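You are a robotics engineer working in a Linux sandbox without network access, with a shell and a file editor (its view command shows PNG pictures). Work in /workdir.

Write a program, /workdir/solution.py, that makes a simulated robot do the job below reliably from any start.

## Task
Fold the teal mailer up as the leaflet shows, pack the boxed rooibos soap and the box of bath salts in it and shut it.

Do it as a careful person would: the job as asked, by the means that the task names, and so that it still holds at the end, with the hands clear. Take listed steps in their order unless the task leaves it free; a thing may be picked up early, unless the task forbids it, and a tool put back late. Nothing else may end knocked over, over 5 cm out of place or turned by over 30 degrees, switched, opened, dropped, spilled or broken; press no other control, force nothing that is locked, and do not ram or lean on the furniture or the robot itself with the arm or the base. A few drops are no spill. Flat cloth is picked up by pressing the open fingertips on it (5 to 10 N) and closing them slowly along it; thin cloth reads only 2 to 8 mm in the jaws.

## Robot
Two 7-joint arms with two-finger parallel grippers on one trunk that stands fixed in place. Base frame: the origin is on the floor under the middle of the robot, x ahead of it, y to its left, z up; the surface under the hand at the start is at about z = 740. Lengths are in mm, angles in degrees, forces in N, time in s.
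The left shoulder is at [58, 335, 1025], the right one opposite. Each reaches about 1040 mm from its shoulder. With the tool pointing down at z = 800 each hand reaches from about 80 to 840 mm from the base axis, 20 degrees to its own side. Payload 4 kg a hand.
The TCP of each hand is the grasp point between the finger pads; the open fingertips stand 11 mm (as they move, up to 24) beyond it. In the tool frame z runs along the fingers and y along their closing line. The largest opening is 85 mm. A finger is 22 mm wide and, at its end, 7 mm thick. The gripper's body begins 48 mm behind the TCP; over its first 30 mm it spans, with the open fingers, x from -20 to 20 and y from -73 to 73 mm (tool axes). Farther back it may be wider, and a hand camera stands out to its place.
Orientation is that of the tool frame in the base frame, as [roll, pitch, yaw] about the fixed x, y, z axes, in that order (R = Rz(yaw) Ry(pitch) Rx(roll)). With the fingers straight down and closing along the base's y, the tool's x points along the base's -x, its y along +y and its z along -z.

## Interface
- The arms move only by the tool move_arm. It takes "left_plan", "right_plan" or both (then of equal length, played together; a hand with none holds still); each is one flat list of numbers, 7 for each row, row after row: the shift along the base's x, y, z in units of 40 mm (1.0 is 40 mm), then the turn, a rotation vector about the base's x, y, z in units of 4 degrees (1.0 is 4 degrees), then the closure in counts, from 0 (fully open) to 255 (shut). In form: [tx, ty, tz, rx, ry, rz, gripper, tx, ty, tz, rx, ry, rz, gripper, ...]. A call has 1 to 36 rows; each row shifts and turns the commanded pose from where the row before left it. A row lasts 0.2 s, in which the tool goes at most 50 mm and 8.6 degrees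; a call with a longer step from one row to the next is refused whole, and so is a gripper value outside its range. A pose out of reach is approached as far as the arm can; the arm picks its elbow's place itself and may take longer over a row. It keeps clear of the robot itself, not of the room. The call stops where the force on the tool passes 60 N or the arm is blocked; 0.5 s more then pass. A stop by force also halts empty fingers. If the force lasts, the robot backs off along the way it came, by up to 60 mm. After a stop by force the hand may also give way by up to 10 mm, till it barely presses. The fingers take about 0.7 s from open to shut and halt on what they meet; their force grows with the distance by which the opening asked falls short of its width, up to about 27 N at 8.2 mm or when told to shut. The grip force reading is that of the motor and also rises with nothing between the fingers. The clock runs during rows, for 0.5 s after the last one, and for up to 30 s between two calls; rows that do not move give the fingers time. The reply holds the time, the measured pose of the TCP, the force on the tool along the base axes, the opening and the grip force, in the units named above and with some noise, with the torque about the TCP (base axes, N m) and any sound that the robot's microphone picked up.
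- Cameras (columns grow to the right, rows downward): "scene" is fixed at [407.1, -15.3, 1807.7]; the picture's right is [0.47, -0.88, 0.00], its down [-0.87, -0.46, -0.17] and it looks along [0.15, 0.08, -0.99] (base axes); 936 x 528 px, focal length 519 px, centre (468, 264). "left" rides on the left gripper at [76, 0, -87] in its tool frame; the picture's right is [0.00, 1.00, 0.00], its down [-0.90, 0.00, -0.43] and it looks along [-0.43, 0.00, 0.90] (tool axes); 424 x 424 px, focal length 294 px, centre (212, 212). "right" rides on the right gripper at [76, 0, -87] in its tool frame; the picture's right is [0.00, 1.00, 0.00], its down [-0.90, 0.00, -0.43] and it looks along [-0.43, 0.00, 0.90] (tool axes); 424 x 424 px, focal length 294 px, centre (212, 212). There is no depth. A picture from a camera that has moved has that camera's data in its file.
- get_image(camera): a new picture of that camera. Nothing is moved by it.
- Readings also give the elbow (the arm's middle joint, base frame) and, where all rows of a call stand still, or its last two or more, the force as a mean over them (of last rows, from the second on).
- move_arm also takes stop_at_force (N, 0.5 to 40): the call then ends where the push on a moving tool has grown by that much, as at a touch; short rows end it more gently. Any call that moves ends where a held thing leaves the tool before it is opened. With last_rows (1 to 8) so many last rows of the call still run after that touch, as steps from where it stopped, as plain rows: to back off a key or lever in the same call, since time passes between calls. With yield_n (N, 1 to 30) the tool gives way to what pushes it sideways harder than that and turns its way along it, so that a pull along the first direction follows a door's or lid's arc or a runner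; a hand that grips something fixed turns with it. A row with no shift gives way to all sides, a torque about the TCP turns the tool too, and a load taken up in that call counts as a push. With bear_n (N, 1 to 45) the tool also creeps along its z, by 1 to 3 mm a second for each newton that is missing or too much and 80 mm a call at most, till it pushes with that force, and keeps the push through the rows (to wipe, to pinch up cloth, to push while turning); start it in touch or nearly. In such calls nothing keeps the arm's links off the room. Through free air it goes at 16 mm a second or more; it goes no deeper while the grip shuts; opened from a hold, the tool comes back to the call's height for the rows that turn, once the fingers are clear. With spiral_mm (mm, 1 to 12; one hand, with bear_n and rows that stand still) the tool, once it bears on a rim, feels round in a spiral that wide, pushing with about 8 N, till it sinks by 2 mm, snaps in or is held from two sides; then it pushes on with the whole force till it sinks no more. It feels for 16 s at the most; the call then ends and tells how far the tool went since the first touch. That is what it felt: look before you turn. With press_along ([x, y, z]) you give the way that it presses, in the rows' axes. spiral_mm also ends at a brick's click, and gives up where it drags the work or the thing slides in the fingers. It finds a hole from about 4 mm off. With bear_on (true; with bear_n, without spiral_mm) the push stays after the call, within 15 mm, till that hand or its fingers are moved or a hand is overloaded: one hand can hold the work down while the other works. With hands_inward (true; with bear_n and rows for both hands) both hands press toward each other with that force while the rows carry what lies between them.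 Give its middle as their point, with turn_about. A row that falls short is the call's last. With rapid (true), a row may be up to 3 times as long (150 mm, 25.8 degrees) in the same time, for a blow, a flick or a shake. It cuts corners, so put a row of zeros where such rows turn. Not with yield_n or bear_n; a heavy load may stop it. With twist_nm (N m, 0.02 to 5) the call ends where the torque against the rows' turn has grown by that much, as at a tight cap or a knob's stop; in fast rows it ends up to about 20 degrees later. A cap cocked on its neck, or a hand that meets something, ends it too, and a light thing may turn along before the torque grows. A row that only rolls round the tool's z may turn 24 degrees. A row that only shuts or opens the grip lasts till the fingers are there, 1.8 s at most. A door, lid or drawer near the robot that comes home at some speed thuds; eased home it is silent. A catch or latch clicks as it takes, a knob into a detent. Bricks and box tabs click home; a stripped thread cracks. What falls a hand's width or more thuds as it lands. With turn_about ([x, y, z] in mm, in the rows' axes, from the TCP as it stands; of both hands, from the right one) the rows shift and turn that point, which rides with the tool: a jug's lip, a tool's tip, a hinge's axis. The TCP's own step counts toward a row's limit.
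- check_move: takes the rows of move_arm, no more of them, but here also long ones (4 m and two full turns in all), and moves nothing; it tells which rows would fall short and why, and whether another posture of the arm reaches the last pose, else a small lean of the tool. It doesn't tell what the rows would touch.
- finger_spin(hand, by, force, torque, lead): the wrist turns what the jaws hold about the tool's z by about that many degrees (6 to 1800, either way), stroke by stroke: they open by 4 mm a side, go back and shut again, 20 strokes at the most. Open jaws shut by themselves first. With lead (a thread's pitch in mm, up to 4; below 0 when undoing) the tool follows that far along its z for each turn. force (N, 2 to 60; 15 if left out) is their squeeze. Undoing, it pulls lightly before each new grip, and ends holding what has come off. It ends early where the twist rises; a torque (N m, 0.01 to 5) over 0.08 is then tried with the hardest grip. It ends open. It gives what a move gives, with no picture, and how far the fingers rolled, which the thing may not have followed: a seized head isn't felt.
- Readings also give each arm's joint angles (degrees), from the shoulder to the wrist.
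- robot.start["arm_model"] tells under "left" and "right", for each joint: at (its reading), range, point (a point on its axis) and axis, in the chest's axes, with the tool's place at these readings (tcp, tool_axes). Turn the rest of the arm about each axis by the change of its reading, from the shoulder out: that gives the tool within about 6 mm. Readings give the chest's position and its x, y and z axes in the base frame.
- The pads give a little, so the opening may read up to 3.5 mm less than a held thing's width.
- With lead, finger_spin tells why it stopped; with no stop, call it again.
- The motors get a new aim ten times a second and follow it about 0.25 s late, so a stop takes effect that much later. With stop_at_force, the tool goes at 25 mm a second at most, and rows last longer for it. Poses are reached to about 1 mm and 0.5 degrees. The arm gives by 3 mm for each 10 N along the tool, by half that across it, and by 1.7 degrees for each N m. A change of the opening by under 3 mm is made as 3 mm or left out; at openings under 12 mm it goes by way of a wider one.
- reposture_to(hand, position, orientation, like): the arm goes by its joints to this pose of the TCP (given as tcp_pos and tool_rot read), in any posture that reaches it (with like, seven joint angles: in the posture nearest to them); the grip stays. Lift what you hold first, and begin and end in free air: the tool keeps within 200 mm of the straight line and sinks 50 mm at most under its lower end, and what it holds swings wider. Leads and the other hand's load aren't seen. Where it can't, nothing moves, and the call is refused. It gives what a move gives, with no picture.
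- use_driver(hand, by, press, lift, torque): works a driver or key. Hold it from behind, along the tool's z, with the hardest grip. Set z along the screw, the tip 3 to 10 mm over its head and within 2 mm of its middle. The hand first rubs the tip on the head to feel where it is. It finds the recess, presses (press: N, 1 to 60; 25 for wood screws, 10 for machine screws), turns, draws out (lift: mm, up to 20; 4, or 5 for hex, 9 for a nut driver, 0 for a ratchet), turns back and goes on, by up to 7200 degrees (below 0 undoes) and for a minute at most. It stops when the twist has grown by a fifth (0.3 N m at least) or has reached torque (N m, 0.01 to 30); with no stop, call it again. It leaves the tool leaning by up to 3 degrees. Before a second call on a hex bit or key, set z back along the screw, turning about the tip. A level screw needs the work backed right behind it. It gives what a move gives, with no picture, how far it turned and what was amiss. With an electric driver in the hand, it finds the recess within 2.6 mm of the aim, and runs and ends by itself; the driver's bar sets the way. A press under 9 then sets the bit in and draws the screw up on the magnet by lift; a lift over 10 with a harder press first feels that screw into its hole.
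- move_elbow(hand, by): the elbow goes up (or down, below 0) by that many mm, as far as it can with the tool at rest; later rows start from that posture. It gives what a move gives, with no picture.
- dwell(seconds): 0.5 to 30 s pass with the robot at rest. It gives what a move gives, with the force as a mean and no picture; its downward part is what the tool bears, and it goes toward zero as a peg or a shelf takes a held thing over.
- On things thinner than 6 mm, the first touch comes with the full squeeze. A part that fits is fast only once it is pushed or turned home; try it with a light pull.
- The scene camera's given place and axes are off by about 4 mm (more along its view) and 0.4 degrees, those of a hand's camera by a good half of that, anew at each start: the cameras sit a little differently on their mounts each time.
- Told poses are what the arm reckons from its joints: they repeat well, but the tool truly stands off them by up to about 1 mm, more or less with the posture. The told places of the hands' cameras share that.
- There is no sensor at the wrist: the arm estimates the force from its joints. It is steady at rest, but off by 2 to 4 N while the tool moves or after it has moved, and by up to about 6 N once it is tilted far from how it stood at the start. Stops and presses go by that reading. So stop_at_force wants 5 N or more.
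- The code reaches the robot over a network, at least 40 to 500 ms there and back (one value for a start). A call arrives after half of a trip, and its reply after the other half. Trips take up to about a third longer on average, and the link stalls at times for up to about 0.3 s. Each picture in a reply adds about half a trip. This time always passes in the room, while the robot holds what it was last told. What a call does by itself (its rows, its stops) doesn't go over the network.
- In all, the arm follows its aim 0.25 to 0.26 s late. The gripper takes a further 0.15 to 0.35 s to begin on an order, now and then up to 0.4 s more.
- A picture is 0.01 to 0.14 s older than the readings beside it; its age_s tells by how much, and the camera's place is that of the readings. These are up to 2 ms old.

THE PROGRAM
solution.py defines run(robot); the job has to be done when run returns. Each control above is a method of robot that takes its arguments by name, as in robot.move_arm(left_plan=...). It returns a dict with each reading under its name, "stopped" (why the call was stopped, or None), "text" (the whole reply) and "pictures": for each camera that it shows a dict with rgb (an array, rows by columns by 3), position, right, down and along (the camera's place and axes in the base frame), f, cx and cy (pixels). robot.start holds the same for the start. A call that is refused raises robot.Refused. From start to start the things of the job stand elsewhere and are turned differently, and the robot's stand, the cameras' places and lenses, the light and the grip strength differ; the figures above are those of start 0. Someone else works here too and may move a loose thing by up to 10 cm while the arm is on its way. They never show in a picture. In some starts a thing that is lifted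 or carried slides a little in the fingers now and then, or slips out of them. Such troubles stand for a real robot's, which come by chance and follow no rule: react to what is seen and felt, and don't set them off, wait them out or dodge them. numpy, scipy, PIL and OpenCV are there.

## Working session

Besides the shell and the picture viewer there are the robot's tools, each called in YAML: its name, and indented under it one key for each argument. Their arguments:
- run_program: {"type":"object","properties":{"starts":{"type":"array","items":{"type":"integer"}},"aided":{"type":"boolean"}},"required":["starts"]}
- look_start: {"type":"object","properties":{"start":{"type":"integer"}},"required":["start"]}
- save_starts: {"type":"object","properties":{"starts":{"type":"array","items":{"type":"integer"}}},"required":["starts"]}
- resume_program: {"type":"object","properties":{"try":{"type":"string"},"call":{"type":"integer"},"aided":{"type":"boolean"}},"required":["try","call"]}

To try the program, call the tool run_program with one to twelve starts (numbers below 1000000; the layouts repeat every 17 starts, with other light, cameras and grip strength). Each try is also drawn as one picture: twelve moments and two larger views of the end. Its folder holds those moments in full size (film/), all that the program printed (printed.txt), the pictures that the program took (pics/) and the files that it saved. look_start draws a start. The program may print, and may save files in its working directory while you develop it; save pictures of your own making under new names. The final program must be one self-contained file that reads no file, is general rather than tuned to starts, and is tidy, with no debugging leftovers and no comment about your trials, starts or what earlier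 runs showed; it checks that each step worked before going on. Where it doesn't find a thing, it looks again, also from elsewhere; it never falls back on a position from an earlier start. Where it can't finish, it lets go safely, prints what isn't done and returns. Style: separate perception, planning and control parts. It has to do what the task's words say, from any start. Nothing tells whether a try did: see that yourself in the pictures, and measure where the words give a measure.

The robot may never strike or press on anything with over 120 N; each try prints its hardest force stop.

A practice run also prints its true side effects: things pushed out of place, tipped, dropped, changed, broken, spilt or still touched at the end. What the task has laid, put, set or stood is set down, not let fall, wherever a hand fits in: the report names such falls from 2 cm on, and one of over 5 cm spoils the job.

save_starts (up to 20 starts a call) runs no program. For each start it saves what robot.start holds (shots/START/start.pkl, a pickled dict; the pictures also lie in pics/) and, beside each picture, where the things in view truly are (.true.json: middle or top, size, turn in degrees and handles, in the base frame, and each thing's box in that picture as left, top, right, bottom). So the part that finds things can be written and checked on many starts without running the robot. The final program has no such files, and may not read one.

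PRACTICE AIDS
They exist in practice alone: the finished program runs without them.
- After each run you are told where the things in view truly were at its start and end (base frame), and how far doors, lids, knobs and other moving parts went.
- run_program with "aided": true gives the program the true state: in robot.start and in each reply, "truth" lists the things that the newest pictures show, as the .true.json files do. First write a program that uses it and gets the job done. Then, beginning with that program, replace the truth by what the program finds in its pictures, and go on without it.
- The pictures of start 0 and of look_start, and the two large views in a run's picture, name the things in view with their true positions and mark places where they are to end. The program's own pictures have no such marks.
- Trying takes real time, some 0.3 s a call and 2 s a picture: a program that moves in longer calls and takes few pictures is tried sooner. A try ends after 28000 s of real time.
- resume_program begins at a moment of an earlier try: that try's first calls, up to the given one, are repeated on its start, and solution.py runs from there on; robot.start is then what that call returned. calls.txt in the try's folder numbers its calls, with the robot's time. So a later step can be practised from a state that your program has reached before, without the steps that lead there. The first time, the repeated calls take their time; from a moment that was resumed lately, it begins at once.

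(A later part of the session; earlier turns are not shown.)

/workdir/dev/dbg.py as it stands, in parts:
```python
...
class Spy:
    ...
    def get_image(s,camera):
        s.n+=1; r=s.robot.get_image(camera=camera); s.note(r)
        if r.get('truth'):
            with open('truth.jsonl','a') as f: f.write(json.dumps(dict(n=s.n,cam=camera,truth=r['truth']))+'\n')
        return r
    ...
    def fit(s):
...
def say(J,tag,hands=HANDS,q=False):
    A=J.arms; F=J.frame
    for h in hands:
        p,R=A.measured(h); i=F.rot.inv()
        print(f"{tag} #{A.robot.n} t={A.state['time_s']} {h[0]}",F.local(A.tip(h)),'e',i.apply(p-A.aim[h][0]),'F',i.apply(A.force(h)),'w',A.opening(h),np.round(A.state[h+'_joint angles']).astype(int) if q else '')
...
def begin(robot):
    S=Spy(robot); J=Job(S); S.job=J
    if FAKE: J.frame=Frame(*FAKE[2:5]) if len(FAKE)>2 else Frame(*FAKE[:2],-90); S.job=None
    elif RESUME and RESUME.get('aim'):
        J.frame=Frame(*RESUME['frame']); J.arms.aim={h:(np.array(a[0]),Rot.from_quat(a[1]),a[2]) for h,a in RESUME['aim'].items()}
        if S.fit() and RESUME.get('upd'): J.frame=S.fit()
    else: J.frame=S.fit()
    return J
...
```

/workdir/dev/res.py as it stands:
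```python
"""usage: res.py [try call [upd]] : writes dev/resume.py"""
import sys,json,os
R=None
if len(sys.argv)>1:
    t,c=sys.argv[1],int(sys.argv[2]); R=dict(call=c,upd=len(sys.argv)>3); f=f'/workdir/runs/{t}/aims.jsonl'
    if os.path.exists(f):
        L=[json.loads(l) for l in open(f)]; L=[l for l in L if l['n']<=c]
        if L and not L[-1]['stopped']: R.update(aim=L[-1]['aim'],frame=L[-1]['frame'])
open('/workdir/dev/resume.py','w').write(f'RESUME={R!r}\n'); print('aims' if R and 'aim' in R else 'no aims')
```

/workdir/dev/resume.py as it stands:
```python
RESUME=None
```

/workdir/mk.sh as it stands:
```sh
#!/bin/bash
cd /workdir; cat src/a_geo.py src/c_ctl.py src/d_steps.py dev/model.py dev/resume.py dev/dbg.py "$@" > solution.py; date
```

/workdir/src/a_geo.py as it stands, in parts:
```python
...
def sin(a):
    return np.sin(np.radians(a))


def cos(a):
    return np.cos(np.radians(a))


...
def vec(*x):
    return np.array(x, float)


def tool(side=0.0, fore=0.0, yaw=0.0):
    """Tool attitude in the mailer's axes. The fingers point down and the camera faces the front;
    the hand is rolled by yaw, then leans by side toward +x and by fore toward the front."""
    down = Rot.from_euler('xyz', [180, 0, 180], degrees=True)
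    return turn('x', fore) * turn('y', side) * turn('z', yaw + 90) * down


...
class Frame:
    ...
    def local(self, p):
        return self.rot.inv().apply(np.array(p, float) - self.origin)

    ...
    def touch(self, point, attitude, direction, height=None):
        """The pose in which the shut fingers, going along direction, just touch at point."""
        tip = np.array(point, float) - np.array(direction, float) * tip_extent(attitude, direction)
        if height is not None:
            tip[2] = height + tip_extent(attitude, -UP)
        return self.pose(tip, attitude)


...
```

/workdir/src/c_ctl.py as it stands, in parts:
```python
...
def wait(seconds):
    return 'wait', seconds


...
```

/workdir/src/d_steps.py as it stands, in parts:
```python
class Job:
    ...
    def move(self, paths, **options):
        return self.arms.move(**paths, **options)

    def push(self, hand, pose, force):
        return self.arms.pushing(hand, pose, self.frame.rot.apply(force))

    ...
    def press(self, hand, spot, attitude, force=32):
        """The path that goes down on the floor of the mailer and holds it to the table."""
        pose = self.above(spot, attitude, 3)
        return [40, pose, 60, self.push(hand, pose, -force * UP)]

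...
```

run_program:
  starts: [1,3,8]
  aided: true

```text
start 1: the program ran to its end; ended at 304 s after 171 calls; force stops 1, the hardest at 60 N; side effects: none; picture: runs/039_start1/film.png
truly, at the start (base frame, mm): teal mailer middle [508.0, 151.0, 741.0], turned -143.0 degrees; boxed rooibos soap middle [623.0, -222.0, 757.0], turned 112.0 degrees; teal mailer inside top [511.0, 148.0, 743.0], turned -143.0 degrees; box of bath salts middle [537.0, -256.0, 757.0], turned 112.0 degrees; teal mailer left outer wall middle [612.0, 230.0, 741.0], turned to -0.0 degrees (shut 90.0, open 0.0); teal mailer left front ear middle [550.0, 296.0, 741.0], turned to -0.0 degrees (shut 90.0, open 0.0); teal mailer front wall middle [453.0, 223.0, 741.0], turned to 0.0 degrees (shut 90.0, open 0.0); teal mailer left wall top middle [639.0, 251.0, 741.0], turned to 0.0 degrees (shut 90.0, open 0.0); toiletries board middle [580.0, -239.0, 744.0], turned 112.0 degrees; teal mailer left back ear middle [659.0, 154.0, 741.0], turned to 0.0 degrees (shut 90.0, open 0.0); teal mailer left inner wall middle [667.0, 272.0, 741.0], turned to 0.0 degrees (shut 90.0, open 0.0); teal mailer back wall middle [563.0, 79.0, 741.0], turned to -0.0 degrees (shut 90.0, open 0.0); teal mailer right lid wing middle [530.0, -59.0, 741.0], turned to 0.0 degrees (shut 90.0, open 0.0); teal mailer right front ear middle [358.0, 149.0, 741.0], turned to -0.0 degrees (shut 90.0, open 0.0); teal mailer right outer wall middle [405.0, 73.0, 741.0], turned to -0.0 degrees (shut 90.0, open 0.0); teal mailer left lid wing middle [705.0, 75.0, 741.0], turned to 0.0 degrees (shut 90.0, open 0.0)
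truly, at the end (base frame, mm): teal mailer middle [618.0, 555.0, 796.0], turned 84.0 degrees; boxed rooibos soap middle [705.0, 15.0, 749.0], turned 177.0 degrees; teal mailer inside top [615.0, 556.0, 793.0], turned 84.0 degrees; box of bath salts middle [682.0, 67.0, 758.0], turned -171.0 degrees; teal mailer left front ear middle [637.0, 431.0, 879.0], turned to 0.0 degrees (shut 90.0, open 0.0); teal mailer left wall top middle [562.0, 412.0, 813.0], turned to 31.3 degrees (shut 90.0, open 0.0); teal mailer left outer wall middle [586.0, 435.0, 804.0], turned to 39.6 degrees (shut 90.0, open 0.0); teal mailer left inner wall middle [545.0, 438.0, 821.0], turned to 72.1 degrees (shut 90.0, open 0.0); teal mailer front wall middle [650.0, 552.0, 880.0], turned to 3.7 degrees (shut 90.0, open 0.0); mailer leaflet middle [999.0, 164.0, 873.0], turned -90.0 degrees; teal mailer back wall middle [564.0, 561.0, 742.0], turned to 67.7 degrees (shut 90.0, open 0.0); teal mailer left lid wing middle [463.0, 461.0, 742.0], turned to 0.7 degrees (shut 90.0, open 0.0); small orange t-shirt middle [912.0, 546.0, 773.0], its own corners (two of the hem, then the upper outer ends) [[847.0, 540.0, 741.0], [895.0, 543.0, 741.0], [946.0, 446.0, 741.0], [858.0, 619.0, 741.0]], the middle of its top edge [992.0, 533.0, 742.0], 19% lying open; teal mailer right front ear middle [662.0, 672.0, 880.0], turned to 1.2 degrees (shut 90.0, open 0.0); toiletries board middle [580.0, -239.0, 744.0], turned 112.0 degrees; teal mailer lid middle [476.0, 570.0, 742.0], turned to -0.2 degrees (shut 90.0, open 0.0)
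truly, parts that move: teal mailer left outer wall turns from 90 (shut) to 0 (open) degrees: -0 at the start, -0.1 to 92.9 on the way, 39.6 at the end; teal mailer left front ear turns from 90 (shut) to 0 (open) degrees: -0 at the start, -0 to 0.1 on the way, 0 at the end; teal mailer front wall turns from 90 (shut) to 0 (open) degrees: 0 at the start, 0 to 3.7 on the way, 3.7 at the end; teal mailer left wall top turns from 90 (shut) to 0 (open) degrees: 0 at the start, -1.8 to 57.3 on the way, 31.3 at the end; teal mailer left back ear turns from 90 (shut) to 0 (open) degrees: 0 at the start, -1.5 to 147.6 on the way, 83.6 at the end; teal mailer left inner wall turns from 90 (shut) to 0 (open) degrees: 0 at the start, 0 to 123.4 on the way, 72.1 at the end; teal mailer back wall turns from 90 (shut) to 0 (open) degrees: -0 at the start, -0 to 135.3 on the way, 67.7 at the end; teal mailer right lid wing turns from 90 (shut) to 0 (open) degrees: 0 at the start, 0 to 0 on the way, 0 at the end
7.6 r [  16.4 -302.3   97.6] e [0. 0. 0.] F [ 0.6 -0.5  0.3] w 56.6 [ 30  80 -98   2  87  94 168]
  see scene [-31.2 154.9] 81.7 bw=70 fw=4 lbe=84 liw=72 low=39 lwt=31 rbe=41
  TXT ['right hand out of reach, approached as far as the arm can: row 13 (row 13: joint 4 at its end (1 is at the shoulder); short by 10.0 mm and 4.0 degrees)']
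off #154 t=282.1 r [  16.1 -295.4   94.3] e [0. 0. 0.] F [ 1.3 -1.2  0. ] w 27.0 
  see scene [-31.2 154.9] 81.7 bw=70 fw=4 lbe=84 liw=72 low=39 lwt=31 rbe=41
  TXT ['right hand out of reach, approached as far as the arm can: row 1 (row 1: joint 4 at its end (1 is at the shoulder); short by 27.0 mm and 8.0 degrees)']
stop #156 t=283.7 l [-91.7  58.7 145.7] e [0. 0. 0.] F [-1.9  4.8 -4. ] w 0.0 [-84 115 -80 145   5 -66 -63]
stop #156 t=283.7 r [  15.6 -293.4   94.2] e [0. 0. 0.] F [ 1.  -1.3  0.7] w 0.0 [ 29  81 -98   3  86  93 169]
  see left [-33.3 156.8] 82.8 bw=70 fw=4 liw=72 low=39 lwt=31 rbe=41
  TXT ['left hand out of reach, approached as far as the arm can: row 1 (row 1: joint 4 at its end (1 is at the shoulder); short by 26.0 mm and 7.0 degrees)']
above #158 t=285.4 l [-91.   58.8 146.7] e [0. 0. 0.] F [-0.2  3.3 -2.8] w 24.7 [-84 118 -84 145   1 -66 -59]
above #158 t=285.4 r [  15.8 -293.5   94.2] e [ 0.2 -0.1  0. ] F [ 1.3 -1.4  0.5] w 0.0 [ 30  81 -98   2  86  93 169]
  see scene [-33.3 156.8] 82.8 bw=70 fw=4 liw=72 low=39 lwt=31 rbe=41
  see left [-33.3 156.8] 82.8 bw=70 fw=4 liw=72 low=39 lwt=31 rbe=41
146 #162 t=295.9 l [ 40.3 -24.2 105.8] e [0.3 0.4 0.1] F [-1.8  2.1  0. ] w 32.3 
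  see scene [-31.6 158.5] 85.4 bw=68 fw=4 liw=72 low=40 lwt=31
162 #164 t=297.6 l [ 40.9 -33.1  83.3] e [0.8 0.8 1. ] F [-3.1  2.7 -0.5] w 32.3 
  see scene [-39.5 159.7] 86.1 fw=4 liw=72 low=40 lwt=31 rbe=41
home #166 t=300.7 l [ 40.8 -66.   58.1] e [0.8 0.3 0.1] F [-1.4  2.2  0.9] w 70.3 
home #166 t=300.7 r [  15.8 -293.5   94.1] e [ 0.2 -0.1 -0.1] F [ 1.4 -0.1  0.3] w 0.0 
  see scene [-31.6 158.5] 85.4 bw=68 fw=4 liw=72 low=40 lwt=31
  TXT ['right hand out of reach, approached as far as the arm can: row 6 (row 6: joint 4 at its end (1 is at the shoulder); short by 24.0 mm and 8.0 degrees)']
off #168 t=303.4 l [ 40.4 -65.9 169. ] e [0. 0. 0.] F [-1.7  1.3  0.5] w 70.3 
off #168 t=303.4 r [  14.9 -292.1   93.8] e [0. 0. 0.] F [2.3 0.6 0.2] w 0.0 
  see scene [-29.7 157.1] 84.2 bw=68 fw=4 liw=72 low=40 lwt=31
  see left [-29.7 157.1] 84.2 bw=68 fw=4 liw=72 low=40 lwt=31
  see right [-29.7 157.1] 84.2 bw=68 fw=4 liw=72 low=40 lwt=31

start 3: the program crashed; ended at 244 s after 118 calls; force stops 2, the hardest at 76 N; side effects: gift mailer left side is still touched; gift mailer left inner is still touched; picture: runs/039_start3/film.png
truly, at the start (base frame, mm): teal mailer middle [437.0, 169.0, 741.0], turned -82.0 degrees; boxed rooibos soap middle [461.0, -201.0, 757.0], turned -135.0 degrees; teal mailer inside top [441.0, 170.0, 743.0], turned -82.0 degrees; box of bath salts middle [526.0, -266.0, 757.0], turned -135.0 degrees; teal mailer left back ear middle [508.0, 302.0, 741.0], turned to 0.0 degrees (shut 90.0, open 0.0); teal mailer left lid wing middle [599.0, 305.0, 741.0], turned to 0.0 degrees (shut 90.0, open 0.0); toiletries board middle [494.0, -233.0, 744.0], turned -135.0 degrees; teal mailer back wall middle [527.0,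 182.0, 741.0], turned to -0.0 degrees (shut 90.0, open 0.0); teal mailer lid middle [615.0, 196.0, 741.0], turned to -0.0 degrees (shut 90.0, open 0.0); teal mailer left outer wall middle [418.0, 298.0, 741.0], turned to -0.0 degrees (shut 90.0, open 0.0); teal mailer left wall top middle [413.0, 332.0, 741.0], turned to 0.0 degrees (shut 90.0, open 0.0); teal mailer left inner wall middle [408.0, 366.0, 741.0], turned to 0.0 degrees (shut 90.0, open 0.0); teal mailer tuck flap middle [699.0, 208.0, 741.0], turned to -0.0 degrees (shut 90.0, open 0.0); teal mailer left front ear middle [331.0, 276.0, 741.0], turned to -0.0 degrees (shut 90.0, open 0.0); teal mailer right inner wall middle [467.0, -28.0, 741.0], turned to 0.0 degrees (shut 90.0, open 0.0); teal mailer right lid wing middle [632.0, 86.0, 741.0], turned to 0.0 degrees (shut 90.0, open 0.0)
truly, at the end (base frame, mm): teal mailer middle [479.0, 321.0, 741.0], turned -92.0 degrees; boxed rooibos soap middle [461.0, -201.0, 757.0], turned -135.0 degrees; teal mailer inside top [483.0, 321.0, 743.0], turned -92.0 degrees; box of bath salts middle [526.0, -266.0, 757.0], turned -135.0 degrees; teal mailer left wall top middle [483.0, 419.0, 808.0], turned to 13.0 degrees (shut 90.0, open 0.0); teal mailer left inner wall middle [482.0, 392.0, 794.0], turned to 109.8 degrees (shut 90.0, open 0.0); teal mailer left outer wall middle [483.0, 419.0, 773.0], turned to 89.8 degrees (shut 90.0, open 0.0); teal mailer left back ear middle [530.0, 414.0, 780.0], turned to 89.6 degrees (shut 90.0, open 0.0); teal mailer right back ear middle [523.0, 222.0, 780.0], turned to 84.3 degrees (shut 90.0, open 0.0); teal mailer front wall middle [389.0, 324.0, 742.0], turned to 0.3 degrees (shut 90.0, open 0.0); teal mailer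 back wall middle [551.0, 318.0, 770.0], turned to 65.5 degrees (shut 90.0, open 0.0); teal mailer right outer wall middle [474.0, 191.0, 742.0], turned to 0.5 degrees (shut 90.0, open 0.0); teal mailer left lid wing middle [593.0, 427.0, 851.0], turned to 1.2 degrees (shut 90.0, open 0.0); teal mailer right front ear middle [386.0, 203.0, 742.0], turned to 1.2 degrees (shut 90.0, open 0.0); teal mailer left front ear middle [394.0, 445.0, 742.0], turned to 0.3 degrees (shut 90.0, open 0.0); teal mailer right wall top middle [473.0, 156.0, 742.0], turned to -0.5 degrees (shut 90.0, open 0.0)
truly, parts that move: teal mailer left back ear turns from 90 (shut) to 0 (open) degrees: 0 at the start, -1.3 to 146.1 on the way, 89.6 at the end; teal mailer left lid wing turns from 90 (shut) to 0 (open) degrees: 0 at the start, 0 to 1.4 on the way, 1.2 at the end; teal mailer back wall turns from 90 (shut) to 0 (open) degrees: -0 at the start, -0 to 134.8 on the way, 65.5 at the end; teal mailer lid turns from 90 (shut) to 0 (open) degrees: -0 at the start, -28.7 to 93.5 on the way, -1.6 at the end; teal mailer left outer wall turns from 90 (shut) to 0 (open) degrees: -0 at the start, -0 to 92.5 on the way, 89.8 at the end; teal mailer left wall top turns from 90 (shut) to 0 (open) degrees: 0 at the start, -1.6 to 16.5 on the way, 13 at the end; teal mailer left inner wall turns from 90 (shut) to 0 (open) degrees: 0 at the start, 0 to 109.8 on the way, 109.8 at the end; teal mailer tuck flap turns from 90 (shut) to 0 (open) degrees: -0 at the start, -0 to 1.7 on the way, 0.8 at the end
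 low=92 lwt=10 rbe=84
shut #111 t=238.0 l [-82.8  24.7  54.4] e [11.3 -0.  24.9] F [ 15.6 -12.1  51.4] w 36.5 [ -15   38   10  146 -149   48  172]
  see scene [-0.8  0.6] -0.5 bw=65 lbe=89 liw=109 low=90 lwt=16 rbe=84
  TXT ['stopped in row 2 (left hand): the force on the tool passed its limit at 64 N (the readings are from after the stop); the commanded pose is now the measured one']
down #113 t=239.8 l [-83.   24.9  55.9] e [0. 0. 0.] F [ 0.3 -2.1  9.8] w 36.8 
  see scene [-1.8  0.7] -0.6 bw=65 lbe=90 liw=109 low=90 lwt=15 rbe=84
  TXT ['stopped in row 4 (left hand): the force on the tool passed its limit at 76 N (the readings are from after the stop); the commanded pose is now the measured one']
off #115 t=241.9 l [-83.5  26.8  56.5] e [0. 0. 0.] F [-0.9  0.9  5.5] w 36.8 
  see scene [-2.1  2. ] -1.0 bw=65 lbe=90 liw=109 low=90 lwt=14 rbe=84
  TXT ['left hand out of reach, approached as far as the arm can: row 1 (row 1: joint 4, 7 at its end (1 is at the shoulder); short by 28.0 mm and 2.0 degrees)']
Traceback (most recent call last):
  File "solution.py", line 638, in run
    J.clear_hands(); both(J)
    ~~~~~~~~~~~~~^^
  File "solution.py", line 448, in clear_hands
    self.arms.reposture('left', F.pose((-300, 20, 200), tool(side=-50, yaw=270)), (-45, 65, -55, 70, -20, 80, -70))
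    ~~~~~~~~~~~~~~~~~~~^^^^^^^^^^^^^^^^^^^^^^^^^^^^^^^^^^^^^^^^^^^^^^^^^^^^^^^^^^^^^^^^^^^^^^^^^^^^^^^^^^^^^^^^^^^^
  File "solution.py", line 179, in reposture
    self.state = self.robot.reposture_to(hand=hand, position=[float(x) for x in pose[0]], like=list(like),
                 ~~~~~~~~~~~~~~~~~~~~~~~^^^^^^^^^^^^^^^^^^^^^^^^^^^^^^^^^^^^^^^^^^^^^^^^^^^^^^^^^^^^^^^^^^
  File "solution.py", line 571, in reposture_to
    s.n+=1; r=s.robot.reposture_to(**k); return r
              ~~~~~~~~~~~~~~~~~~~~^^^^^
Refused: it found no way there; nothing moved

start 8: the program crashed; ended at 222 s after 120 calls; force stops 0; side effects: none; picture: runs/039_start8/film.png
truly, at the start (base frame, mm): teal mailer middle [611.0, 171.0, 741.0], turned -33.0 degrees; boxed rooibos soap middle [644.0, -369.0, 757.0], turned 48.0 degrees; teal mailer inside top [614.0, 175.0, 743.0], turned -33.0 degrees; box of bath salts middle [576.0, -307.0, 757.0], turned 48.0 degrees; teal mailer left outer wall middle [502.0, 242.0, 741.0], turned to -0.0 degrees (shut 90.0, open 0.0); teal mailer left front ear middle [461.0, 162.0, 741.0], turned to -0.0 degrees (shut 90.0, open 0.0); teal mailer left wall top middle [473.0, 261.0, 741.0], turned to 0.0 degrees (shut 90.0, open 0.0); teal mailer front wall middle [563.0, 95.0, 741.0], turned to 0.0 degrees (shut 90.0, open 0.0); teal mailer left inner wall middle [444.0, 279.0, 741.0], turned to 0.0 degrees (shut 90.0, open 0.0); teal mailer left back ear middle [558.0, 312.0, 741.0], turned to 0.0 degrees (shut 90.0, open 0.0); teal mailer back wall middle [660.0, 248.0, 741.0], turned to -0.0 degrees (shut 90.0, open 0.0); teal mailer right front ear middle [665.0, 31.0, 741.0], turned to -0.0 degrees (shut 90.0,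 open 0.0); teal mailer left lid wing middle [616.0, 383.0, 741.0], turned to 0.0 degrees (shut 90.0, open 0.0); teal mailer right outer wall middle [721.0, 101.0, 741.0], turned to -0.0 degrees (shut 90.0, open 0.0); toiletries board middle [610.0, -338.0, 744.0], turned 48.0 degrees; teal mailer lid middle [708.0, 322.0, 741.0], turned to -0.0 degrees (shut 90.0, open 0.0)
truly, at the end (base frame, mm): teal mailer middle [628.0, 153.0, 742.0], turned -33.0 degrees; boxed rooibos soap middle [644.0, -369.0, 757.0], turned 48.0 degrees; teal mailer inside top [630.0, 157.0, 743.0], turned -33.0 degrees; box of bath salts middle [576.0, -307.0, 757.0], turned 48.0 degrees; teal mailer left outer wall middle [519.0, 224.0, 741.0], turned to -0.0 degrees (shut 90.0, open 0.0); teal mailer left front ear middle [478.0, 144.0, 742.0], turned to 0.1 degrees (shut 90.0, open 0.0); teal mailer left wall top middle [489.0, 242.0, 741.0], turned to 0.0 degrees (shut 90.0, open 0.0); teal mailer front wall middle [579.0, 77.0, 742.0], turned to 0.0 degrees (shut 90.0, open 0.0); teal mailer right outer wall middle [737.0, 83.0, 742.0], turned to 0.0 degrees (shut 90.0, open 0.0); teal mailer right front ear middle [682.0, 13.0, 742.0], turned to 0.0 degrees (shut 90.0, open 0.0); teal mailer left inner wall middle [460.0, 261.0, 742.0], turned to -0.0 degrees (shut 90.0, open 0.0); teal mailer left back ear middle [574.0, 294.0, 742.0], turned to 0.1 degrees (shut 90.0, open 0.0); teal mailer right wall top middle [767.0, 64.0, 742.0], turned to 0.0 degrees (shut 90.0, open 0.0); teal mailer back wall middle [677.0, 230.0, 742.0], turned to 0.0 degrees (shut 90.0, open 0.0); teal mailer right back ear middle [778.0, 163.0, 742.0], turned to 0.0 degrees (shut 90.0, open 0.0);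 teal mailer right inner wall middle [795.0, 46.0, 742.0], turned to 0.0 degrees (shut 90.0, open 0.0)
truly, parts that move: teal mailer left outer wall turns from 90 (shut) to 0 (open) degrees: -0 at the start, -0 to -0 on the way, -0 at the end; teal mailer left front ear turns from 90 (shut) to 0 (open) degrees: -0 at the start, -0 to 0.1 on the way, 0.1 at the end; teal mailer left wall top turns from 90 (shut) to 0 (open) degrees: 0 at the start, 0 to 0 on the way, 0 at the end; teal mailer front wall turns from 90 (shut) to 0 (open) degrees: 0 at the start, 0 to 0 on the way, 0 at the end; teal mailer left inner wall turns from 90 (shut) to 0 (open) degrees: 0 at the start, 0 to 0 on the way, -0 at the end; teal mailer left back ear turns from 90 (shut) to 0 (open) degrees: 0 at the start, 0 to 0.1 on the way, 0.1 at the end; teal mailer back wall turns from 90 (shut) to 0 (open) degrees: -0 at the start, -0 to -0 on the way, 0 at the end; teal mailer right front ear turns from 90 (shut) to 0 (open) degrees: -0 at the start, -0 to -0 on the way, 0 at the end
] w 50.0 
  see scene [6.7 0.9] 0.2 
  see left [6.7 0.9] 0.2 
  TXT ['left hand out of reach, approached as far as the arm can: row 7 (row 7: joint 4 at its end (1 is at the shoulder); short by 18.0 mm and 7.0 degrees)']
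near #109 t=207.6 l [-195.7   12.7  118.8] e [0. 0. 0.] F [-0.4  1.5  1.9] w 84.8 [ 28  29 -10 145 -65 -47 -16]
  see scene [6.7 0.9] 0.2 
up #111 t=210.8 l [-78.4  18.9  61.2] e [0.2 0.2 0.5] F [1.  2.1 0.8] w 46.8 [  7  52 -41 125 -69 -69   2]
  see scene [6.6 1. ] 0.2 
shut #113 t=214.5 l [-94.8  24.8  28.2] e [ 0.1 -0.2  0.2] F [0.5 1.3 0.8] w 6.0 [  12   58  -39  101 -100  -76   28]
  see scene [6.6 1. ] 0.2 
down #115 t=217.1 l [-97.4  24.2  10.4] e [ 1.8  1.  13.9] F [-2.9  0.4 23. ] w 6.4 
  see scene [6.6 1. ] 0.2 
off #117 t=220.7 l [-94.7  25.2  30.7] e [-0.3  0.1  0.6] F [0.5 1.5 0.8] w 25.2 
  see scene [6.6 1. ] 0.3 
  TXT ['right hand out of reach, approached as far as the arm can: row 2 (row 2: joint 4 at its end (1 is at the shoulder); short by 11.0 mm and 4.0 degrees)']
Traceback (most recent call last):
  File "solution.py", line 638, in run
    J.clear_hands(); both(J)
    ~~~~~~~~~~~~~^^
  File "solution.py", line 448, in clear_hands
    self.arms.reposture('left', F.pose((-300, 20, 200), tool(side=-50, yaw=270)), (-45, 65, -55, 70, -20, 80, -70))
    ~~~~~~~~~~~~~~~~~~~^^^^^^^^^^^^^^^^^^^^^^^^^^^^^^^^^^^^^^^^^^^^^^^^^^^^^^^^^^^^^^^^^^^^^^^^^^^^^^^^^^^^^^^^^^^^
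  File "solution.py", line 179, in reposture
    self.state = self.robot.reposture_to(hand=hand, position=[float(x) for x in pose[0]], like=list(like),
                 ~~~~~~~~~~~~~~~~~~~~~~~^^^^^^^^^^^^^^^^^^^^^^^^^^^^^^^^^^^^^^^^^^^^^^^^^^^^^^^^^^^^^^^^^^
  File "solution.py", line 571, in reposture_to
    s.n+=1; r=s.robot.reposture_to(**k); return r
              ~~~~~~~~~~~~~~~~~~~~^^^^^
Refused: it found no way there; nothing moved
```

```bash
cd /workdir && for k in 1 3; do echo == $k; head -42 runs/039_start$k/printed.txt | cut -c1-210; done; echo == 8;  head -12 runs/039_start8/printed.txt | cut -c1-250
```

```text
== 1
layout 1 {'name': 'toiletries board', 'centre': [580.0, -239.0, 744.0], 'size': [130.0, 180.0, 8.0], 'yaw': 112.0, 'tilt': 0, 'foot_top_z': [740.0, 748.0]}
  see left [ 0. -0.] 0.0 
  see right [ 0. -0.] 0.0 
  see scene [ 0. -0.] 0.0 
down #5 t=6.7 l [-168.7  -75.7   -0.3] e [-0.2 -0.7  1.2] F [ 1.8 -2.   2.8] w 0.0 [-16  54 -33  86  35  50 115]
down #5 t=6.7 r [168.2  74.8   0.1] e [-0.3 -0.3  1.6] F [0.6 1.6 2.7] w 0.0 [ 34  45 -11  99  13  37 -16]
dragged #6 t=11.7 l [-159.8  -65.6   -0.6] e [-2.1  0.   0.2] F [-5.2  0.3  3.6] w 0.0 [-14  36 -15 125  25  21  68]
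dragged #6 t=11.7 r [162.4  68.4   0.3] e [3.9 3.3 1.5] F [6.2 3.5 1.4] w 0.0 [ 25  58 -25  71  27  56  36]
  see left [0.7 0.4] 0.2 
  see right [0.7 0.4] 0.2 
  see scene [0.7 0.4] 0.2 
pre #11 t=18.7 l [ -29.8 -139.6   -1.3] e [0.2 0.4 0.2] F [-1.3 -0.6  0.1] w 0.0 [  0  37 -30 134  55  21 102]
pre #11 t=18.7 r [-6.6 15.5 12. ] e [-0.6  1.5  0.5] F [-0.5  1.1  0.9] w 0.0 [ 14  68 -53  81  47  32 109]
push #12 t=20.7 l [ -29.7 -132.    -0.6] e [-1.3 -6.6 -0.7] F [ -1.4 -11.4   1.4] w 0.0 
push #12 t=20.7 r [-4.8 15.4  3.6] e [-5.7  6.  21.6] F [-1.   2.2 27.1] w 0.0 
over #13 t=25.4 l [-29.6 -32.2  33.5] e [ 0.3 -0.  -0.2] F [-1.3  0.6  0.7] w 0.0 [-36  50 -54 118  38  31 141]
over #13 t=25.4 r [-4.8 15.6  3.6] e [-5.7  6.2 21.6] F [-0.8  2.2 26.9] w 0.0 [ 13  68 -52  83  49  28 108]
  see scene [0.2 1.2] -0.3 fw=3
off #15 t=32.1 l [-30.6 -74.6  81.9] e [-0.5  0.3 -0.5] F [ 0.5  1.7 -1.2] w 0.0 
off #15 t=32.1 r [-5.8 15.2 23.9] e [0.1 1.2 0.4] F [ 0.2  1.6 -0.1] w 0.0 
  see scene [0.3 1. ] -0.3 fw=3
  see left [0. 0.] 0.0 fw=3
  see right [ 0. -0.] -0.0 fw=3
  see scene [ 0. -0.] -0.0 fw=3
push #21 t=39.2 l [-30.6 305.1   1.7] e [-1.5  5.2  3.1] F [ 1.5 10.1  1.8] w 0.0 
push #21 t=39.2 r [ -5.2 -21.4   7.4] e [-6.9  3.1 21.1] F [ 0.4  0.5 26.8] w 0.0 
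set #22 t=44.3 l [-31.2 313.1   4.7] e [-1.2  0.1 -0.3] F [-1.6 -1.8  0.3] w 0.0 
set #22 t=44.3 r [ -5.2 -21.7   7.4] e [-6.9  2.7 21.1] F [ 0.4  0.3 26.7] w 0.0 
  see scene [-0.1 -0.3] 0.2 fw=3 lid=8
lid up #24 t=49.6 l [-31.2 112.8 140.6] e [-1.2  1.1  0.2] F [-1.8  1.4  0.3] w 0.0 
lid up #24 t=49.6 r [ -5.3 -21.8   7.4] e [-7.   2.7 21.1] F [ 0.2  0.2 26.6] w 0.0 
  see scene [-0.1 -0.4] 0.2 bw=6 fw=3 lid=94
under #27 t=57.9 l [-31.3 145.1   4.4] e [-1.3  1.   0.6] F [-0.9  2.   0.1] w 0.0 [ 24  70  53  60 -57  90  22]
  see scene [-0.1 -0.4] 0.2 bw=15 fw=3 lid=75
90 #29 t=60.6 l [-31.2  72.   47.9] e [-1.2  2.5 -0. ] F [ 0.2  7.3 -1.6] w 0.0 [ 26  65  52  66 -51  97  22]
  see scene [-0.2 -0.5] 0.4 bw=88 fw=3 lid=45
over #31 t=62.6 l [-31.   32.3  33.1] e [-1.   2.6  4.7] F [-1.4  7.   7.1] w 0.0 [ 27  66  52  71 -50  98  24]
  see scene [-0.2 -0.5] 0.4 bw=135 fw=3 lid=-29
off #33 t=68.9 l [-186.   125.1   32. ] e [-1.   0.2  0.1] F [-0.4  3.9  0.1] w 0.0 [ -5  68  46  68 -68  98  40]
  see scene [-0.3 -0.6] 0.4 bw=73 fw=3
  see left [0. 0.] 0.0 bw=73 fw=3
ear #36 t=73.6 l [-68.2  37.6  26. ] e [-0.9  0.8 -0.4] F [-3.3  1.5 -0.3] w 0.0 [  3  62  41 100 -74  90  52]
== 3
layout 3 {'name': 'toiletries board', 'centre': [494.0, -233.0, 744.0], 'size': [130.0, 180.0, 8.0], 'yaw': -135.0, 'tilt': 0, 'foot_top_z': [740.0, 748.0]}
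  see left [0.1 0.1] 0.0 
  see right [0.1 0.1] 0.0 
  see scene [0.1 0.1] 0.0 
down #5 t=7.0 l [-169.3   74.7   -0.2] e [-0.8 -0.3  1.3] F [-1.6  0.9  3.2] w 0.0 [-29  48 -41 109  48  41  41]
down #5 t=7.0 r [168.3 -74.6  -0.3] e [-0.3  0.4  1.2] F [0.  2.1 1.1] w 0.0 [ 28  46 -26 103  31  38  28]
dragged #6 t=9.9 l [-161.    64.7   -0.1] e [-2.7 -0.4  1.4] F [-5.  -0.3  2.7] w 0.0 [-29  52 -43 100  48  47  52]
dragged #6 t=9.9 r [161.4 -66.1  -0.3] e [ 3.1 -0.5  0.2] F [8.  1.1 0.8] w 0.0 [ 32  49 -24  95  27  43  21]
  see left [ 0.  -0.7] 0.1 
  see right [ 0.  -0.7] 0.1 
  see scene [ 0.  -0.7] 0.1 
pre #11 t=17.1 l [ -30.4 -141.    -0.3] e [-0.3 -0.9  1.2] F [-0.3 -0.8  1. ] w 0.0 [-18  50 -59 135  74  43  81]
pre #11 t=17.1 r [-7.1 15.5 12.1] e [-1.1  1.5  0.6] F [-0.5  2.6  0.2] w 0.0 [ 14  68 -54  82  49  31 107]
push #12 t=19.4 l [ -30.6 -131.7    0.3] e [-1.2 -6.3  0.4] F [-1.3 -8.4  1. ] w 0.0 
push #12 t=19.4 r [-5.6 14.8  3.2] e [-6.6  5.2 21.1] F [-8.2  6.6 13. ] w 0.0 
over #13 t=24.3 l [-30.9 -32.6  34.4] e [-0.8 -0.5  0.7] F [-1.6  1.   1. ] w 0.0 [-44  62 -72 119  60  45 120]
over #13 t=24.3 r [-5.3 15.1  3.2] e [-6.3  5.5 21.1] F [ 0.6  3.2 22.9] w 0.0 [ 14  68 -52  85  51  27 106]
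  see scene [0.2 1.6] -0.4 
off #15 t=30.8 l [-30.7 -75.8  83. ] e [-0.7 -0.7  0.6] F [-0.1  1.3  0.7] w 0.0 
off #15 t=30.8 r [-6.4 14.6 24.1] e [-0.4  0.6  0.6] F [-1.6  2.1 -2. ] w 0.0 
  see scene [0.2 1.6] -0.4 
  see left [0. 0.] 0.0 
  see right [0. 0.] -0.0 
  see scene [0. 0.] -0.0 
push #21 t=39.5 l [-30.1 304.9   2.1] e [-1.2  4.5  3. ] F [ 0.9 11.1 -0.3] w 0.0 
push #21 t=39.5 r [ -5.6 -22.4   6.7] e [-7.3  2.1 20.3] F [ 1.4  0.  25. ] w 0.0 
set #22 t=44.8 l [-30.5 311.9   6.2] e [-0.4 -1.1  1.2] F [-0.4  1.5 -0.1] w 0.0 
set #22 t=44.8 r [ -5.6 -22.6   6.7] e [-7.2  1.9 20.3] F [-0.1  0.4 24.7] w 0.0 
  see scene [-0.3 -0.2] 0.2 lid=8
lid up #24 t=50.6 l [-30.2 111.7 141.7] e [-0.2  0.   1.3] F [-0.2  0.7  0. ] w 0.0 
lid up #24 t=50.6 r [ -5.7 -22.6   6.7] e [-7.3  1.9 20.3] F [-0.1  0.3 24.4] w 0.0 
  see scene [-0.2 -0.2] 0.1 bw=7 lid=93 tf=2
under #27 t=59.6 l [-30.3 143.2   5.2] e [-0.3 -0.8  1.4] F [-0.8  2.   1.3] w 0.0 [ 17  64  33  61 -41  81  16]
  see scene [-0.2 -0.3] 0.2 bw=19 lid=71
90 #29 t=62.8 l [-30.5  70.8  48.8] e [-0.6  1.6  0.9] F [-1.3  5.4 -0.4] w 0.0 [ 19  60  34  67 -38  89  15]
  see scene [-0.2 -0.3] 0.2 bw=89 lid=43
over #31 t=65.2 l [-30.4  31.7  34.4] e [-0.5  2.2  5.9] F [-0.1  5.3  9.3] w 0.0 [ 20  61  34  72 -38  90  16]
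  see scene [-0.2 -0.6] 0.2 bw=135 lid=-29
off #33 t=72.3 l [-184.8  125.2   32.8] e [0.2 0.2 0.8] F [0.4 1.3 2.9] w 0.0 [-13  64  26  68 -54  88  35]
  see scene [-0.2 -0.6] 0.2 bw=73
  see left [ 0. -0.] -0.0 bw=73
ear #36 t=77.8 l [-68.7  37.1  27.1] e [-1.4  0.4  0.6] F [-0.1  0.7  3.9] w 0.0 [ -8  57  22 100 -65  77  48]
== 8
layout 8 {'name': 'toiletries board', 'centre': [610.0, -338.0, 744.0], 'size': [130.0, 180.0, 8.0], 'yaw': 48.0, 'tilt': 0, 'foot_top_z': [740.0, 748.0]}
  TXT ['right hand out of reach, approached as far as the arm can: row 9 (row 9: joint 4 at its end (1 is at the shoulder); short by 31.0 mm and 3.0 degrees)']
  see left [0. 0.] 0.0 
  see right [0. 0.] 0.0 
  see scene [0. 0.] 0.0 
  TXT ['right hand out of reach, approached as far as the arm can: row 3 (row 3: joint 4 at its end (1 is at the shoulder); short by 22.0 mm and 1.0 degrees)']
down #5 t=5.3 l [-144.2   35.7  119.6] e [0. 0. 0.] F [-0.1  0.4  0.5] w 0.0 [-10  32 -25  99  16  52  61]
down #5 t=5.3 r [167.2 -81.4  36.2] e [0. 0. 0.] F [-0.6  0.2  0.7] w 0.0 [ 27  83 -32   2  32  95 119]
  TXT ['right hand out of reach, approached as far as the arm can: row 7 (row 7: joint 4 at its end (1 is at the shoulder); short by 6.0 mm and 1.0 degrees)']
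dragged #6 t=7.8 l [-99.   10.9  85.8] e [0. 0. 0.] F [-0.5 -0.6  1.7] w 0.0 [ -8  34 -20 101  15  47  49]
dragged #6 t=7.8 r [166.1 205.6  10.2] e [0. 0. 0.] F [-0.9 -0.6 -0.3] w 0.0 [ 29  85 -18   2  18  93 118]
  see left [ 18.5 111.3] 57.2 
```

```bash
cd /workdir && for k in 1 3; do echo == $k; grep -A1 -E "^(creased|pinch|100|lifted)" runs/039_start$k/printed.txt | cut -c1-170; done
cat > dev/e8.py <<'E'
def run(robot):
    J=begin(robot); F=J.frame; S=J.arms.robot
    x, spot, holder = -30, (-6, 14), tool(side=30)
    def on_wall(a, force):
        attitude = tool()
        out, normal = vec(0, -cos(a), sin(a)), vec(0, sin(a), cos(a))
        point = vec(x, -59, 1.5) + 62.5 * out - 1.5 * normal
        return J.push('left', F.touch(point, attitude, (0, 1, 0), point[2]-1), -force * out + min(3, a / 3) * normal)
    def rep(tag):
        say(J,tag,['left']); S.get_image(camera='scene'); a=S.truth['teal mailer front wall']['now']
        print('   wall',a,'corner z %.1f'%(62.5*sin(a)+1.5-1.5*cos(a)),F.local(S.fit().origin),S.truth['teal mailer front wall']['pivot'])
    J.move(dict(right=J.press('right', spot, holder)+[wait(0.6)]))
    J.move(dict(left=[30,on_wall(0,13)])); rep('push')
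    for a in (3,6,10,14,18,24,30):
        J.move(dict(left=[30,on_wall(a,13)])); rep(str(a))
        if a in(10,18): J.move(dict(left=[wait(2)])); rep('wait')
E
python3 dev/res.py 039_start3 11; ./mk.sh dev/e8.py
```

```text
== 1
creased #60 t=123.9 r [259.7  -1.5  41.4] e [-1.1  1.3  1.7] F [ 0.   0.8 -0.2] w 0.0 
  see scene [-0.7  0.3] 0.1 bw=67 fw=3 lbe=84 rbe=82 riw=17
--
pinch #63 t=130.5 r [203.1 -24.7  38.8] e [9.  3.3 6.8] F [21.1 -0.4 14.7] w 0.0 [-21  62 -57 114  39  14 -49]
  see scene [-16.3   3.4] 0.1 bw=66 fw=4 lbe=83 rbe=81 riw=35
--
100 #66 t=134.9 r [170.  -28.8  40.1] e [0. 0. 0.] F [ 0.3  0.7 -0.1] w 0.0 
  see scene [-16.3   3.4] 0.1 bw=66 fw=4 lbe=83 rbe=81 riw=17
--
lifted #68 t=136.1 r [169.7 -28.4  40.5] e [0. 0. 0.] F [0.1 0.8 0.8] w 0.0 [ 25  51 -36  84  36  60 -71]
  see scene [-16.3   3.4] 0.1 bw=66 fw=4 lbe=83 rbe=81 riw=17
--
creased #94 t=182.2 l [-255.   -9.   24.] e [  5.7  -5.7 -15.6] F [-1.2  0.8  0.4] w 0.0 
  see scene [ 5.5 -0. ] 0.6 bw=72 fw=4 lbe=83 liw=12 lid=-2 rbe=81 riw=17
--
pinch #97 t=189.3 l [-182.4  -34.3   19.3] e [ 11.3  -6.  -12.8] F [5.  0.9 5.3] w 6.1 [  2  60  42  97 -68  84  73]
  see scene [ 5.1 -0. ] 0.6 bw=72 fw=4 lbe=83 liw=37 lwt=8 lid=-2 rbe=81
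100 #99 t=192.1 l [-160.5  -32.9   27.8] e [  6.5  -5.  -12.8] F [-0.3 -2.   7.1] w 3.0 
  see scene [3.2 0.1] 0.5 bw=72 fw=4 lbe=83 liw=96 lwt=5 lid=-2 rbe=81
lifted #101 t=196.8 l [-93.  -32.6  96. ] e [  3.1  -4.6 -14.9] F [-3.1  0.8  2.2] w 3.0 [ 62  60  76  92 -43  72  18]
  see scene [3.2 0. ] 0.5 bw=72 fw=4 lbe=88 liw=23 low=86 lwt=-2 lid=-2 rbe=81
== 3
creased #60 t=133.8 r [259.2  -1.8  40.6] e [-1.5  0.9  0.9] F [-0.   0.9 -2.1] w 0.0 
  see scene [-1.7  0.3] 0.2 bw=68 lbe=84 rbe=85 riw=16
--
pinch #63 t=141.2 r [204.4 -23.9  38.7] e [10.2  3.9  6.8] F [24.2  0.2 13.8] w 0.0 [ -8  49 -34 116 -54  16  38]
  see scene [-14.   4.] 0.0 bw=67 lbe=83 rbe=85 riw=36
100 #65 t=144.6 r [163.5 -23.4  63.2] e [-1.9  3.1 22.9] F [ 9.2 -5.2 36.8] w 0.0 
  see scene [-14.   4.] 0.0 bw=67 lbe=83 rbe=85 riw=82 rwt=-2
--
lifted #68 t=148.8 r [143.7 -28.6  84.1] e [0. 0. 0.] F [-0.2 -0.7 -1.5] w 0.0 [ 67  53  34  70 -16  74 -37]
  see scene [-14.   4.] 0.0 bw=67 lbe=83 rbe=85 riw=43 rwt=2
--
creased #95 t=205.7 l [-261.    -2.5   40.1] e [0.  0.3 0.6] F [-0.   2.1 -0.1] w 0.0 
  see scene [ 2.3 -0.1] -0.1 bw=65 lbe=83 liw=17 lid=-2 rbe=84 riw=19
--
pinch #98 t=213.5 l [-189.3  -28.2   32.7] e [ 4.4 -0.   0.5] F [3.5 2.2 3.8] w 2.9 [-34  57  19  82 -40  82  71]
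  see scene [ 1.9 -0.2] -0.2 bw=65 lbe=83 liw=37 low=3 lwt=9 lid=-2 rbe=84 riw=19
100 #100 t=216.8 l [-163.2  -28.6   41. ] e [ 3.2 -0.6  0.2] F [ 3.9 -0.8  0.4] w 2.9 
  see scene [-0.4 -0.2] -0.1 bw=65 lbe=83 liw=85 low=3 lwt=11 lid=-2 rbe=84
lifted #102 t=222.0 l [-94.5 -27.7 111. ] e [ 1.  -0.1  0.4] F [-2.9 -1.  -6.7] w 3.2 [ 38  33  55 114 -18  43  25]
  see scene [-0.5  0.1] -0.3 bw=65 lbe=87 liw=21 low=84 lwt=-2 lid=-2 rbe=84 rfe=2 row=2
aims
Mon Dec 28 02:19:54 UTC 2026
```

resume_program:
  try: "039_start3"
  call: 11
  aided: true

```text
start 3: the program ran to its end; ended at 40 s after 21 calls; force stops 0; side effects: gift mailer is still touched; picture: runs/040_start3/film.png
truly, at the start (base frame, mm): teal mailer middle [437.0, 169.0, 741.0], turned -82.0 degrees; boxed rooibos soap middle [461.0, -201.0, 757.0], turned -135.0 degrees; teal mailer inside top [441.0, 170.0, 743.0], turned -82.0 degrees; box of bath salts middle [526.0, -266.0, 757.0], turned -135.0 degrees; teal mailer left back ear middle [508.0, 302.0, 741.0], turned to 0.0 degrees (shut 90.0, open 0.0); teal mailer left lid wing middle [599.0, 305.0, 741.0], turned to 0.0 degrees (shut 90.0, open 0.0); toiletries board middle [494.0, -233.0, 744.0], turned -135.0 degrees; teal mailer back wall middle [527.0, 182.0, 741.0], turned to -0.0 degrees (shut 90.0, open 0.0); teal mailer lid middle [615.0, 196.0, 741.0], turned to -0.0 degrees (shut 90.0, open 0.0); teal mailer left outer wall middle [418.0, 298.0, 741.0], turned to -0.0 degrees (shut 90.0, open 0.0); teal mailer left wall top middle [413.0, 332.0, 741.0], turned to 0.0 degrees (shut 90.0, open 0.0); teal mailer left inner wall middle [408.0, 366.0, 741.0], turned to 0.0 degrees (shut 90.0, open 0.0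); teal mailer tuck flap middle [699.0, 208.0, 741.0], turned to -0.0 degrees (shut 90.0, open 0.0); teal mailer left front ear middle [331.0, 276.0, 741.0], turned to -0.0 degrees (shut 90.0, open 0.0); teal mailer right inner wall middle [467.0, -28.0, 741.0], turned to 0.0 degrees (shut 90.0, open 0.0); teal mailer right lid wing middle [632.0, 86.0, 741.0], turned to 0.0 degrees (shut 90.0, open 0.0)
truly, at the end (base frame, mm): teal mailer middle [465.0, 190.0, 741.0], turned -90.0 degrees; boxed rooibos soap middle [461.0, -201.0, 757.0], turned -135.0 degrees; teal mailer inside top [469.0, 190.0, 743.0], turned -90.0 degrees; box of bath salts middle [526.0, -266.0, 757.0], turned -135.0 degrees; teal mailer front wall middle [375.0, 190.0, 741.0], turned to 0.0 degrees (shut 90.0, open 0.0); teal mailer back wall middle [556.0, 190.0, 741.0], turned to 0.0 degrees (shut 90.0, open 0.0); teal mailer left front ear middle [377.0, 311.0, 742.0], turned to 0.0 degrees (shut 90.0, open 0.0); teal mailer right outer wall middle [465.0, 60.0, 742.0], turned to 0.1 degrees (shut 90.0, open 0.0); teal mailer right back ear middle [554.0, 68.0, 742.0], turned to 0.0 degrees (shut 90.0, open 0.0); teal mailer left outer wall middle [466.0, 320.0, 741.0], turned to 0.0 degrees (shut 90.0, open 0.0); teal mailer left back ear middle [555.0, 311.0, 742.0], turned to 0.0 degrees (shut 90.0, open 0.0); teal mailer right front ear middle [376.0, 69.0, 742.0], turned to 0.2 degrees (shut 90.0, open 0.0); teal mailer right wall top middle [465.0, 25.0, 742.0], turned to -0.0 degrees (shut 90.0, open 0.0); teal mailer lid middle [645.0, 189.0, 741.0], turned to -0.0 degrees (shut 90.0, open 0.0); teal mailer left wall top middle [466.0, 355.0, 742.0], turned to 0.0 degrees (shut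 90.0, open 0.0); teal mailer right inner wall middle [465.0, -9.0, 742.0], turned to -0.0 degrees (shut 90.0, open 0.0)
truly, parts that move: teal mailer left back ear turns from 90 (shut) to 0 (open) degrees: 0 at the start, 0 to 0 on the way, 0 at the end; teal mailer left lid wing turns from 90 (shut) to 0 (open) degrees: 0 at the start, 0 to 0 on the way, 0 at the end; teal mailer back wall turns from 90 (shut) to 0 (open) degrees: -0 at the start, -0 to -0 on the way, 0 at the end; teal mailer lid turns from 90 (shut) to 0 (open) degrees: -0 at the start, -0 to -0 on the way, -0 at the end; teal mailer left outer wall turns from 90 (shut) to 0 (open) degrees: -0 at the start, -0 to -0 on the way, 0 at the end; teal mailer left wall top turns from 90 (shut) to 0 (open) degrees: 0 at the start, 0 to 0 on the way, 0 at the end; teal mailer left inner wall turns from 90 (shut) to 0 (open) degrees: 0 at the start, 0 to 0 on the way, 0 at the end; teal mailer tuck flap turns from 90 (shut) to 0 (open) degrees: -0 at the start, -0 to -0 on the way, -0 at the end
push #13 t=20.8 l [ -30.7 -132.1    0.8] e [-1.3 -6.8  0.9] F [ -0.4 -11.1   0.9] w 0.0 
   wall 0.1 corner z 0.1 [-0.   0.7  0. ] [406.0, 190.0, 741.0]
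3 #15 t=22.5 l [ -30.8 -131.7    3.6] e [-1.5 -6.6  0.2] F [ -2.  -10.4   0.3] w 0.0 
   wall 2.9 corner z 3.2 [-0.   0.7  0. ] [406.0, 190.0, 741.0]
6 #17 t=24.1 l [ -30.8 -131.3    6.5] e [-1.5 -6.4 -0.3] F [ -2.3 -10.6  -1.2] w 0.0 
   wall 5.4 corner z 5.9 [-0.1  0.9  0. ] [406.0, 190.0, 741.0]
10 #19 t=25.8 l [ -31.2 -130.5   10.8] e [-2.  -6.2 -0.4] F [-3.1 -8.6 -1.2] w 0.0 
   wall 9.8 corner z 10.7 [-0.  1.  0.] [406.0, 190.0, 741.0]
wait #21 t=29.2 l [ -31.2 -130.3   11.3] e [-2.  -6.   0.1] F [-3.2 -8.4 -1.3] w 0.0 
   wall 9.9 corner z 10.8 [-0.  1.  0.] [406.0, 190.0, 741.0]
14 #23 t=30.9 l [ -30.  -124.5   16.4] e [-0.8 -1.2  1.3] F [-0.9  0.1  0.1] w 0.0 
   wall 0.0 corner z 0.0 [0. 1. 0.] [406.0, 190.0, 741.0]
18 #25 t=32.5 l [ -30.2 -122.9   20.2] e [-0.9 -0.7  1.2] F [-1.3 -0.1  0.2] w 0.0 
   wall 0.0 corner z 0.0 [0. 1. 0.] [406.0, 190.0, 741.0]
wait #27 t=36.0 l [ -30.1 -123.2   19.9] e [-0.8 -0.9  0.9] F [-1.4 -0.2  0.2] w 0.0 
   wall 0.0 corner z 0.0 [0. 1. 0.] [406.0, 190.0, 741.0]
24 #29 t=37.6 l [ -29.9 -121.1   25.8] e [-0.6 -0.8  1.3] F [-0.8  0.4  0.3] w 0.0 
   wall 0.0 corner z 0.0 [0. 1. 0.] [406.0, 190.0, 741.0]
30 #31 t=39.2 l [ -30.  -118.7   31.6] e [-0.6 -0.9  1.8] F [ 0.8  0.3 -0.6] w 0.0 
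   wall 0.0 corner z 0.0 [0. 1. 0.] [406.0, 190.0, 741.0]
```

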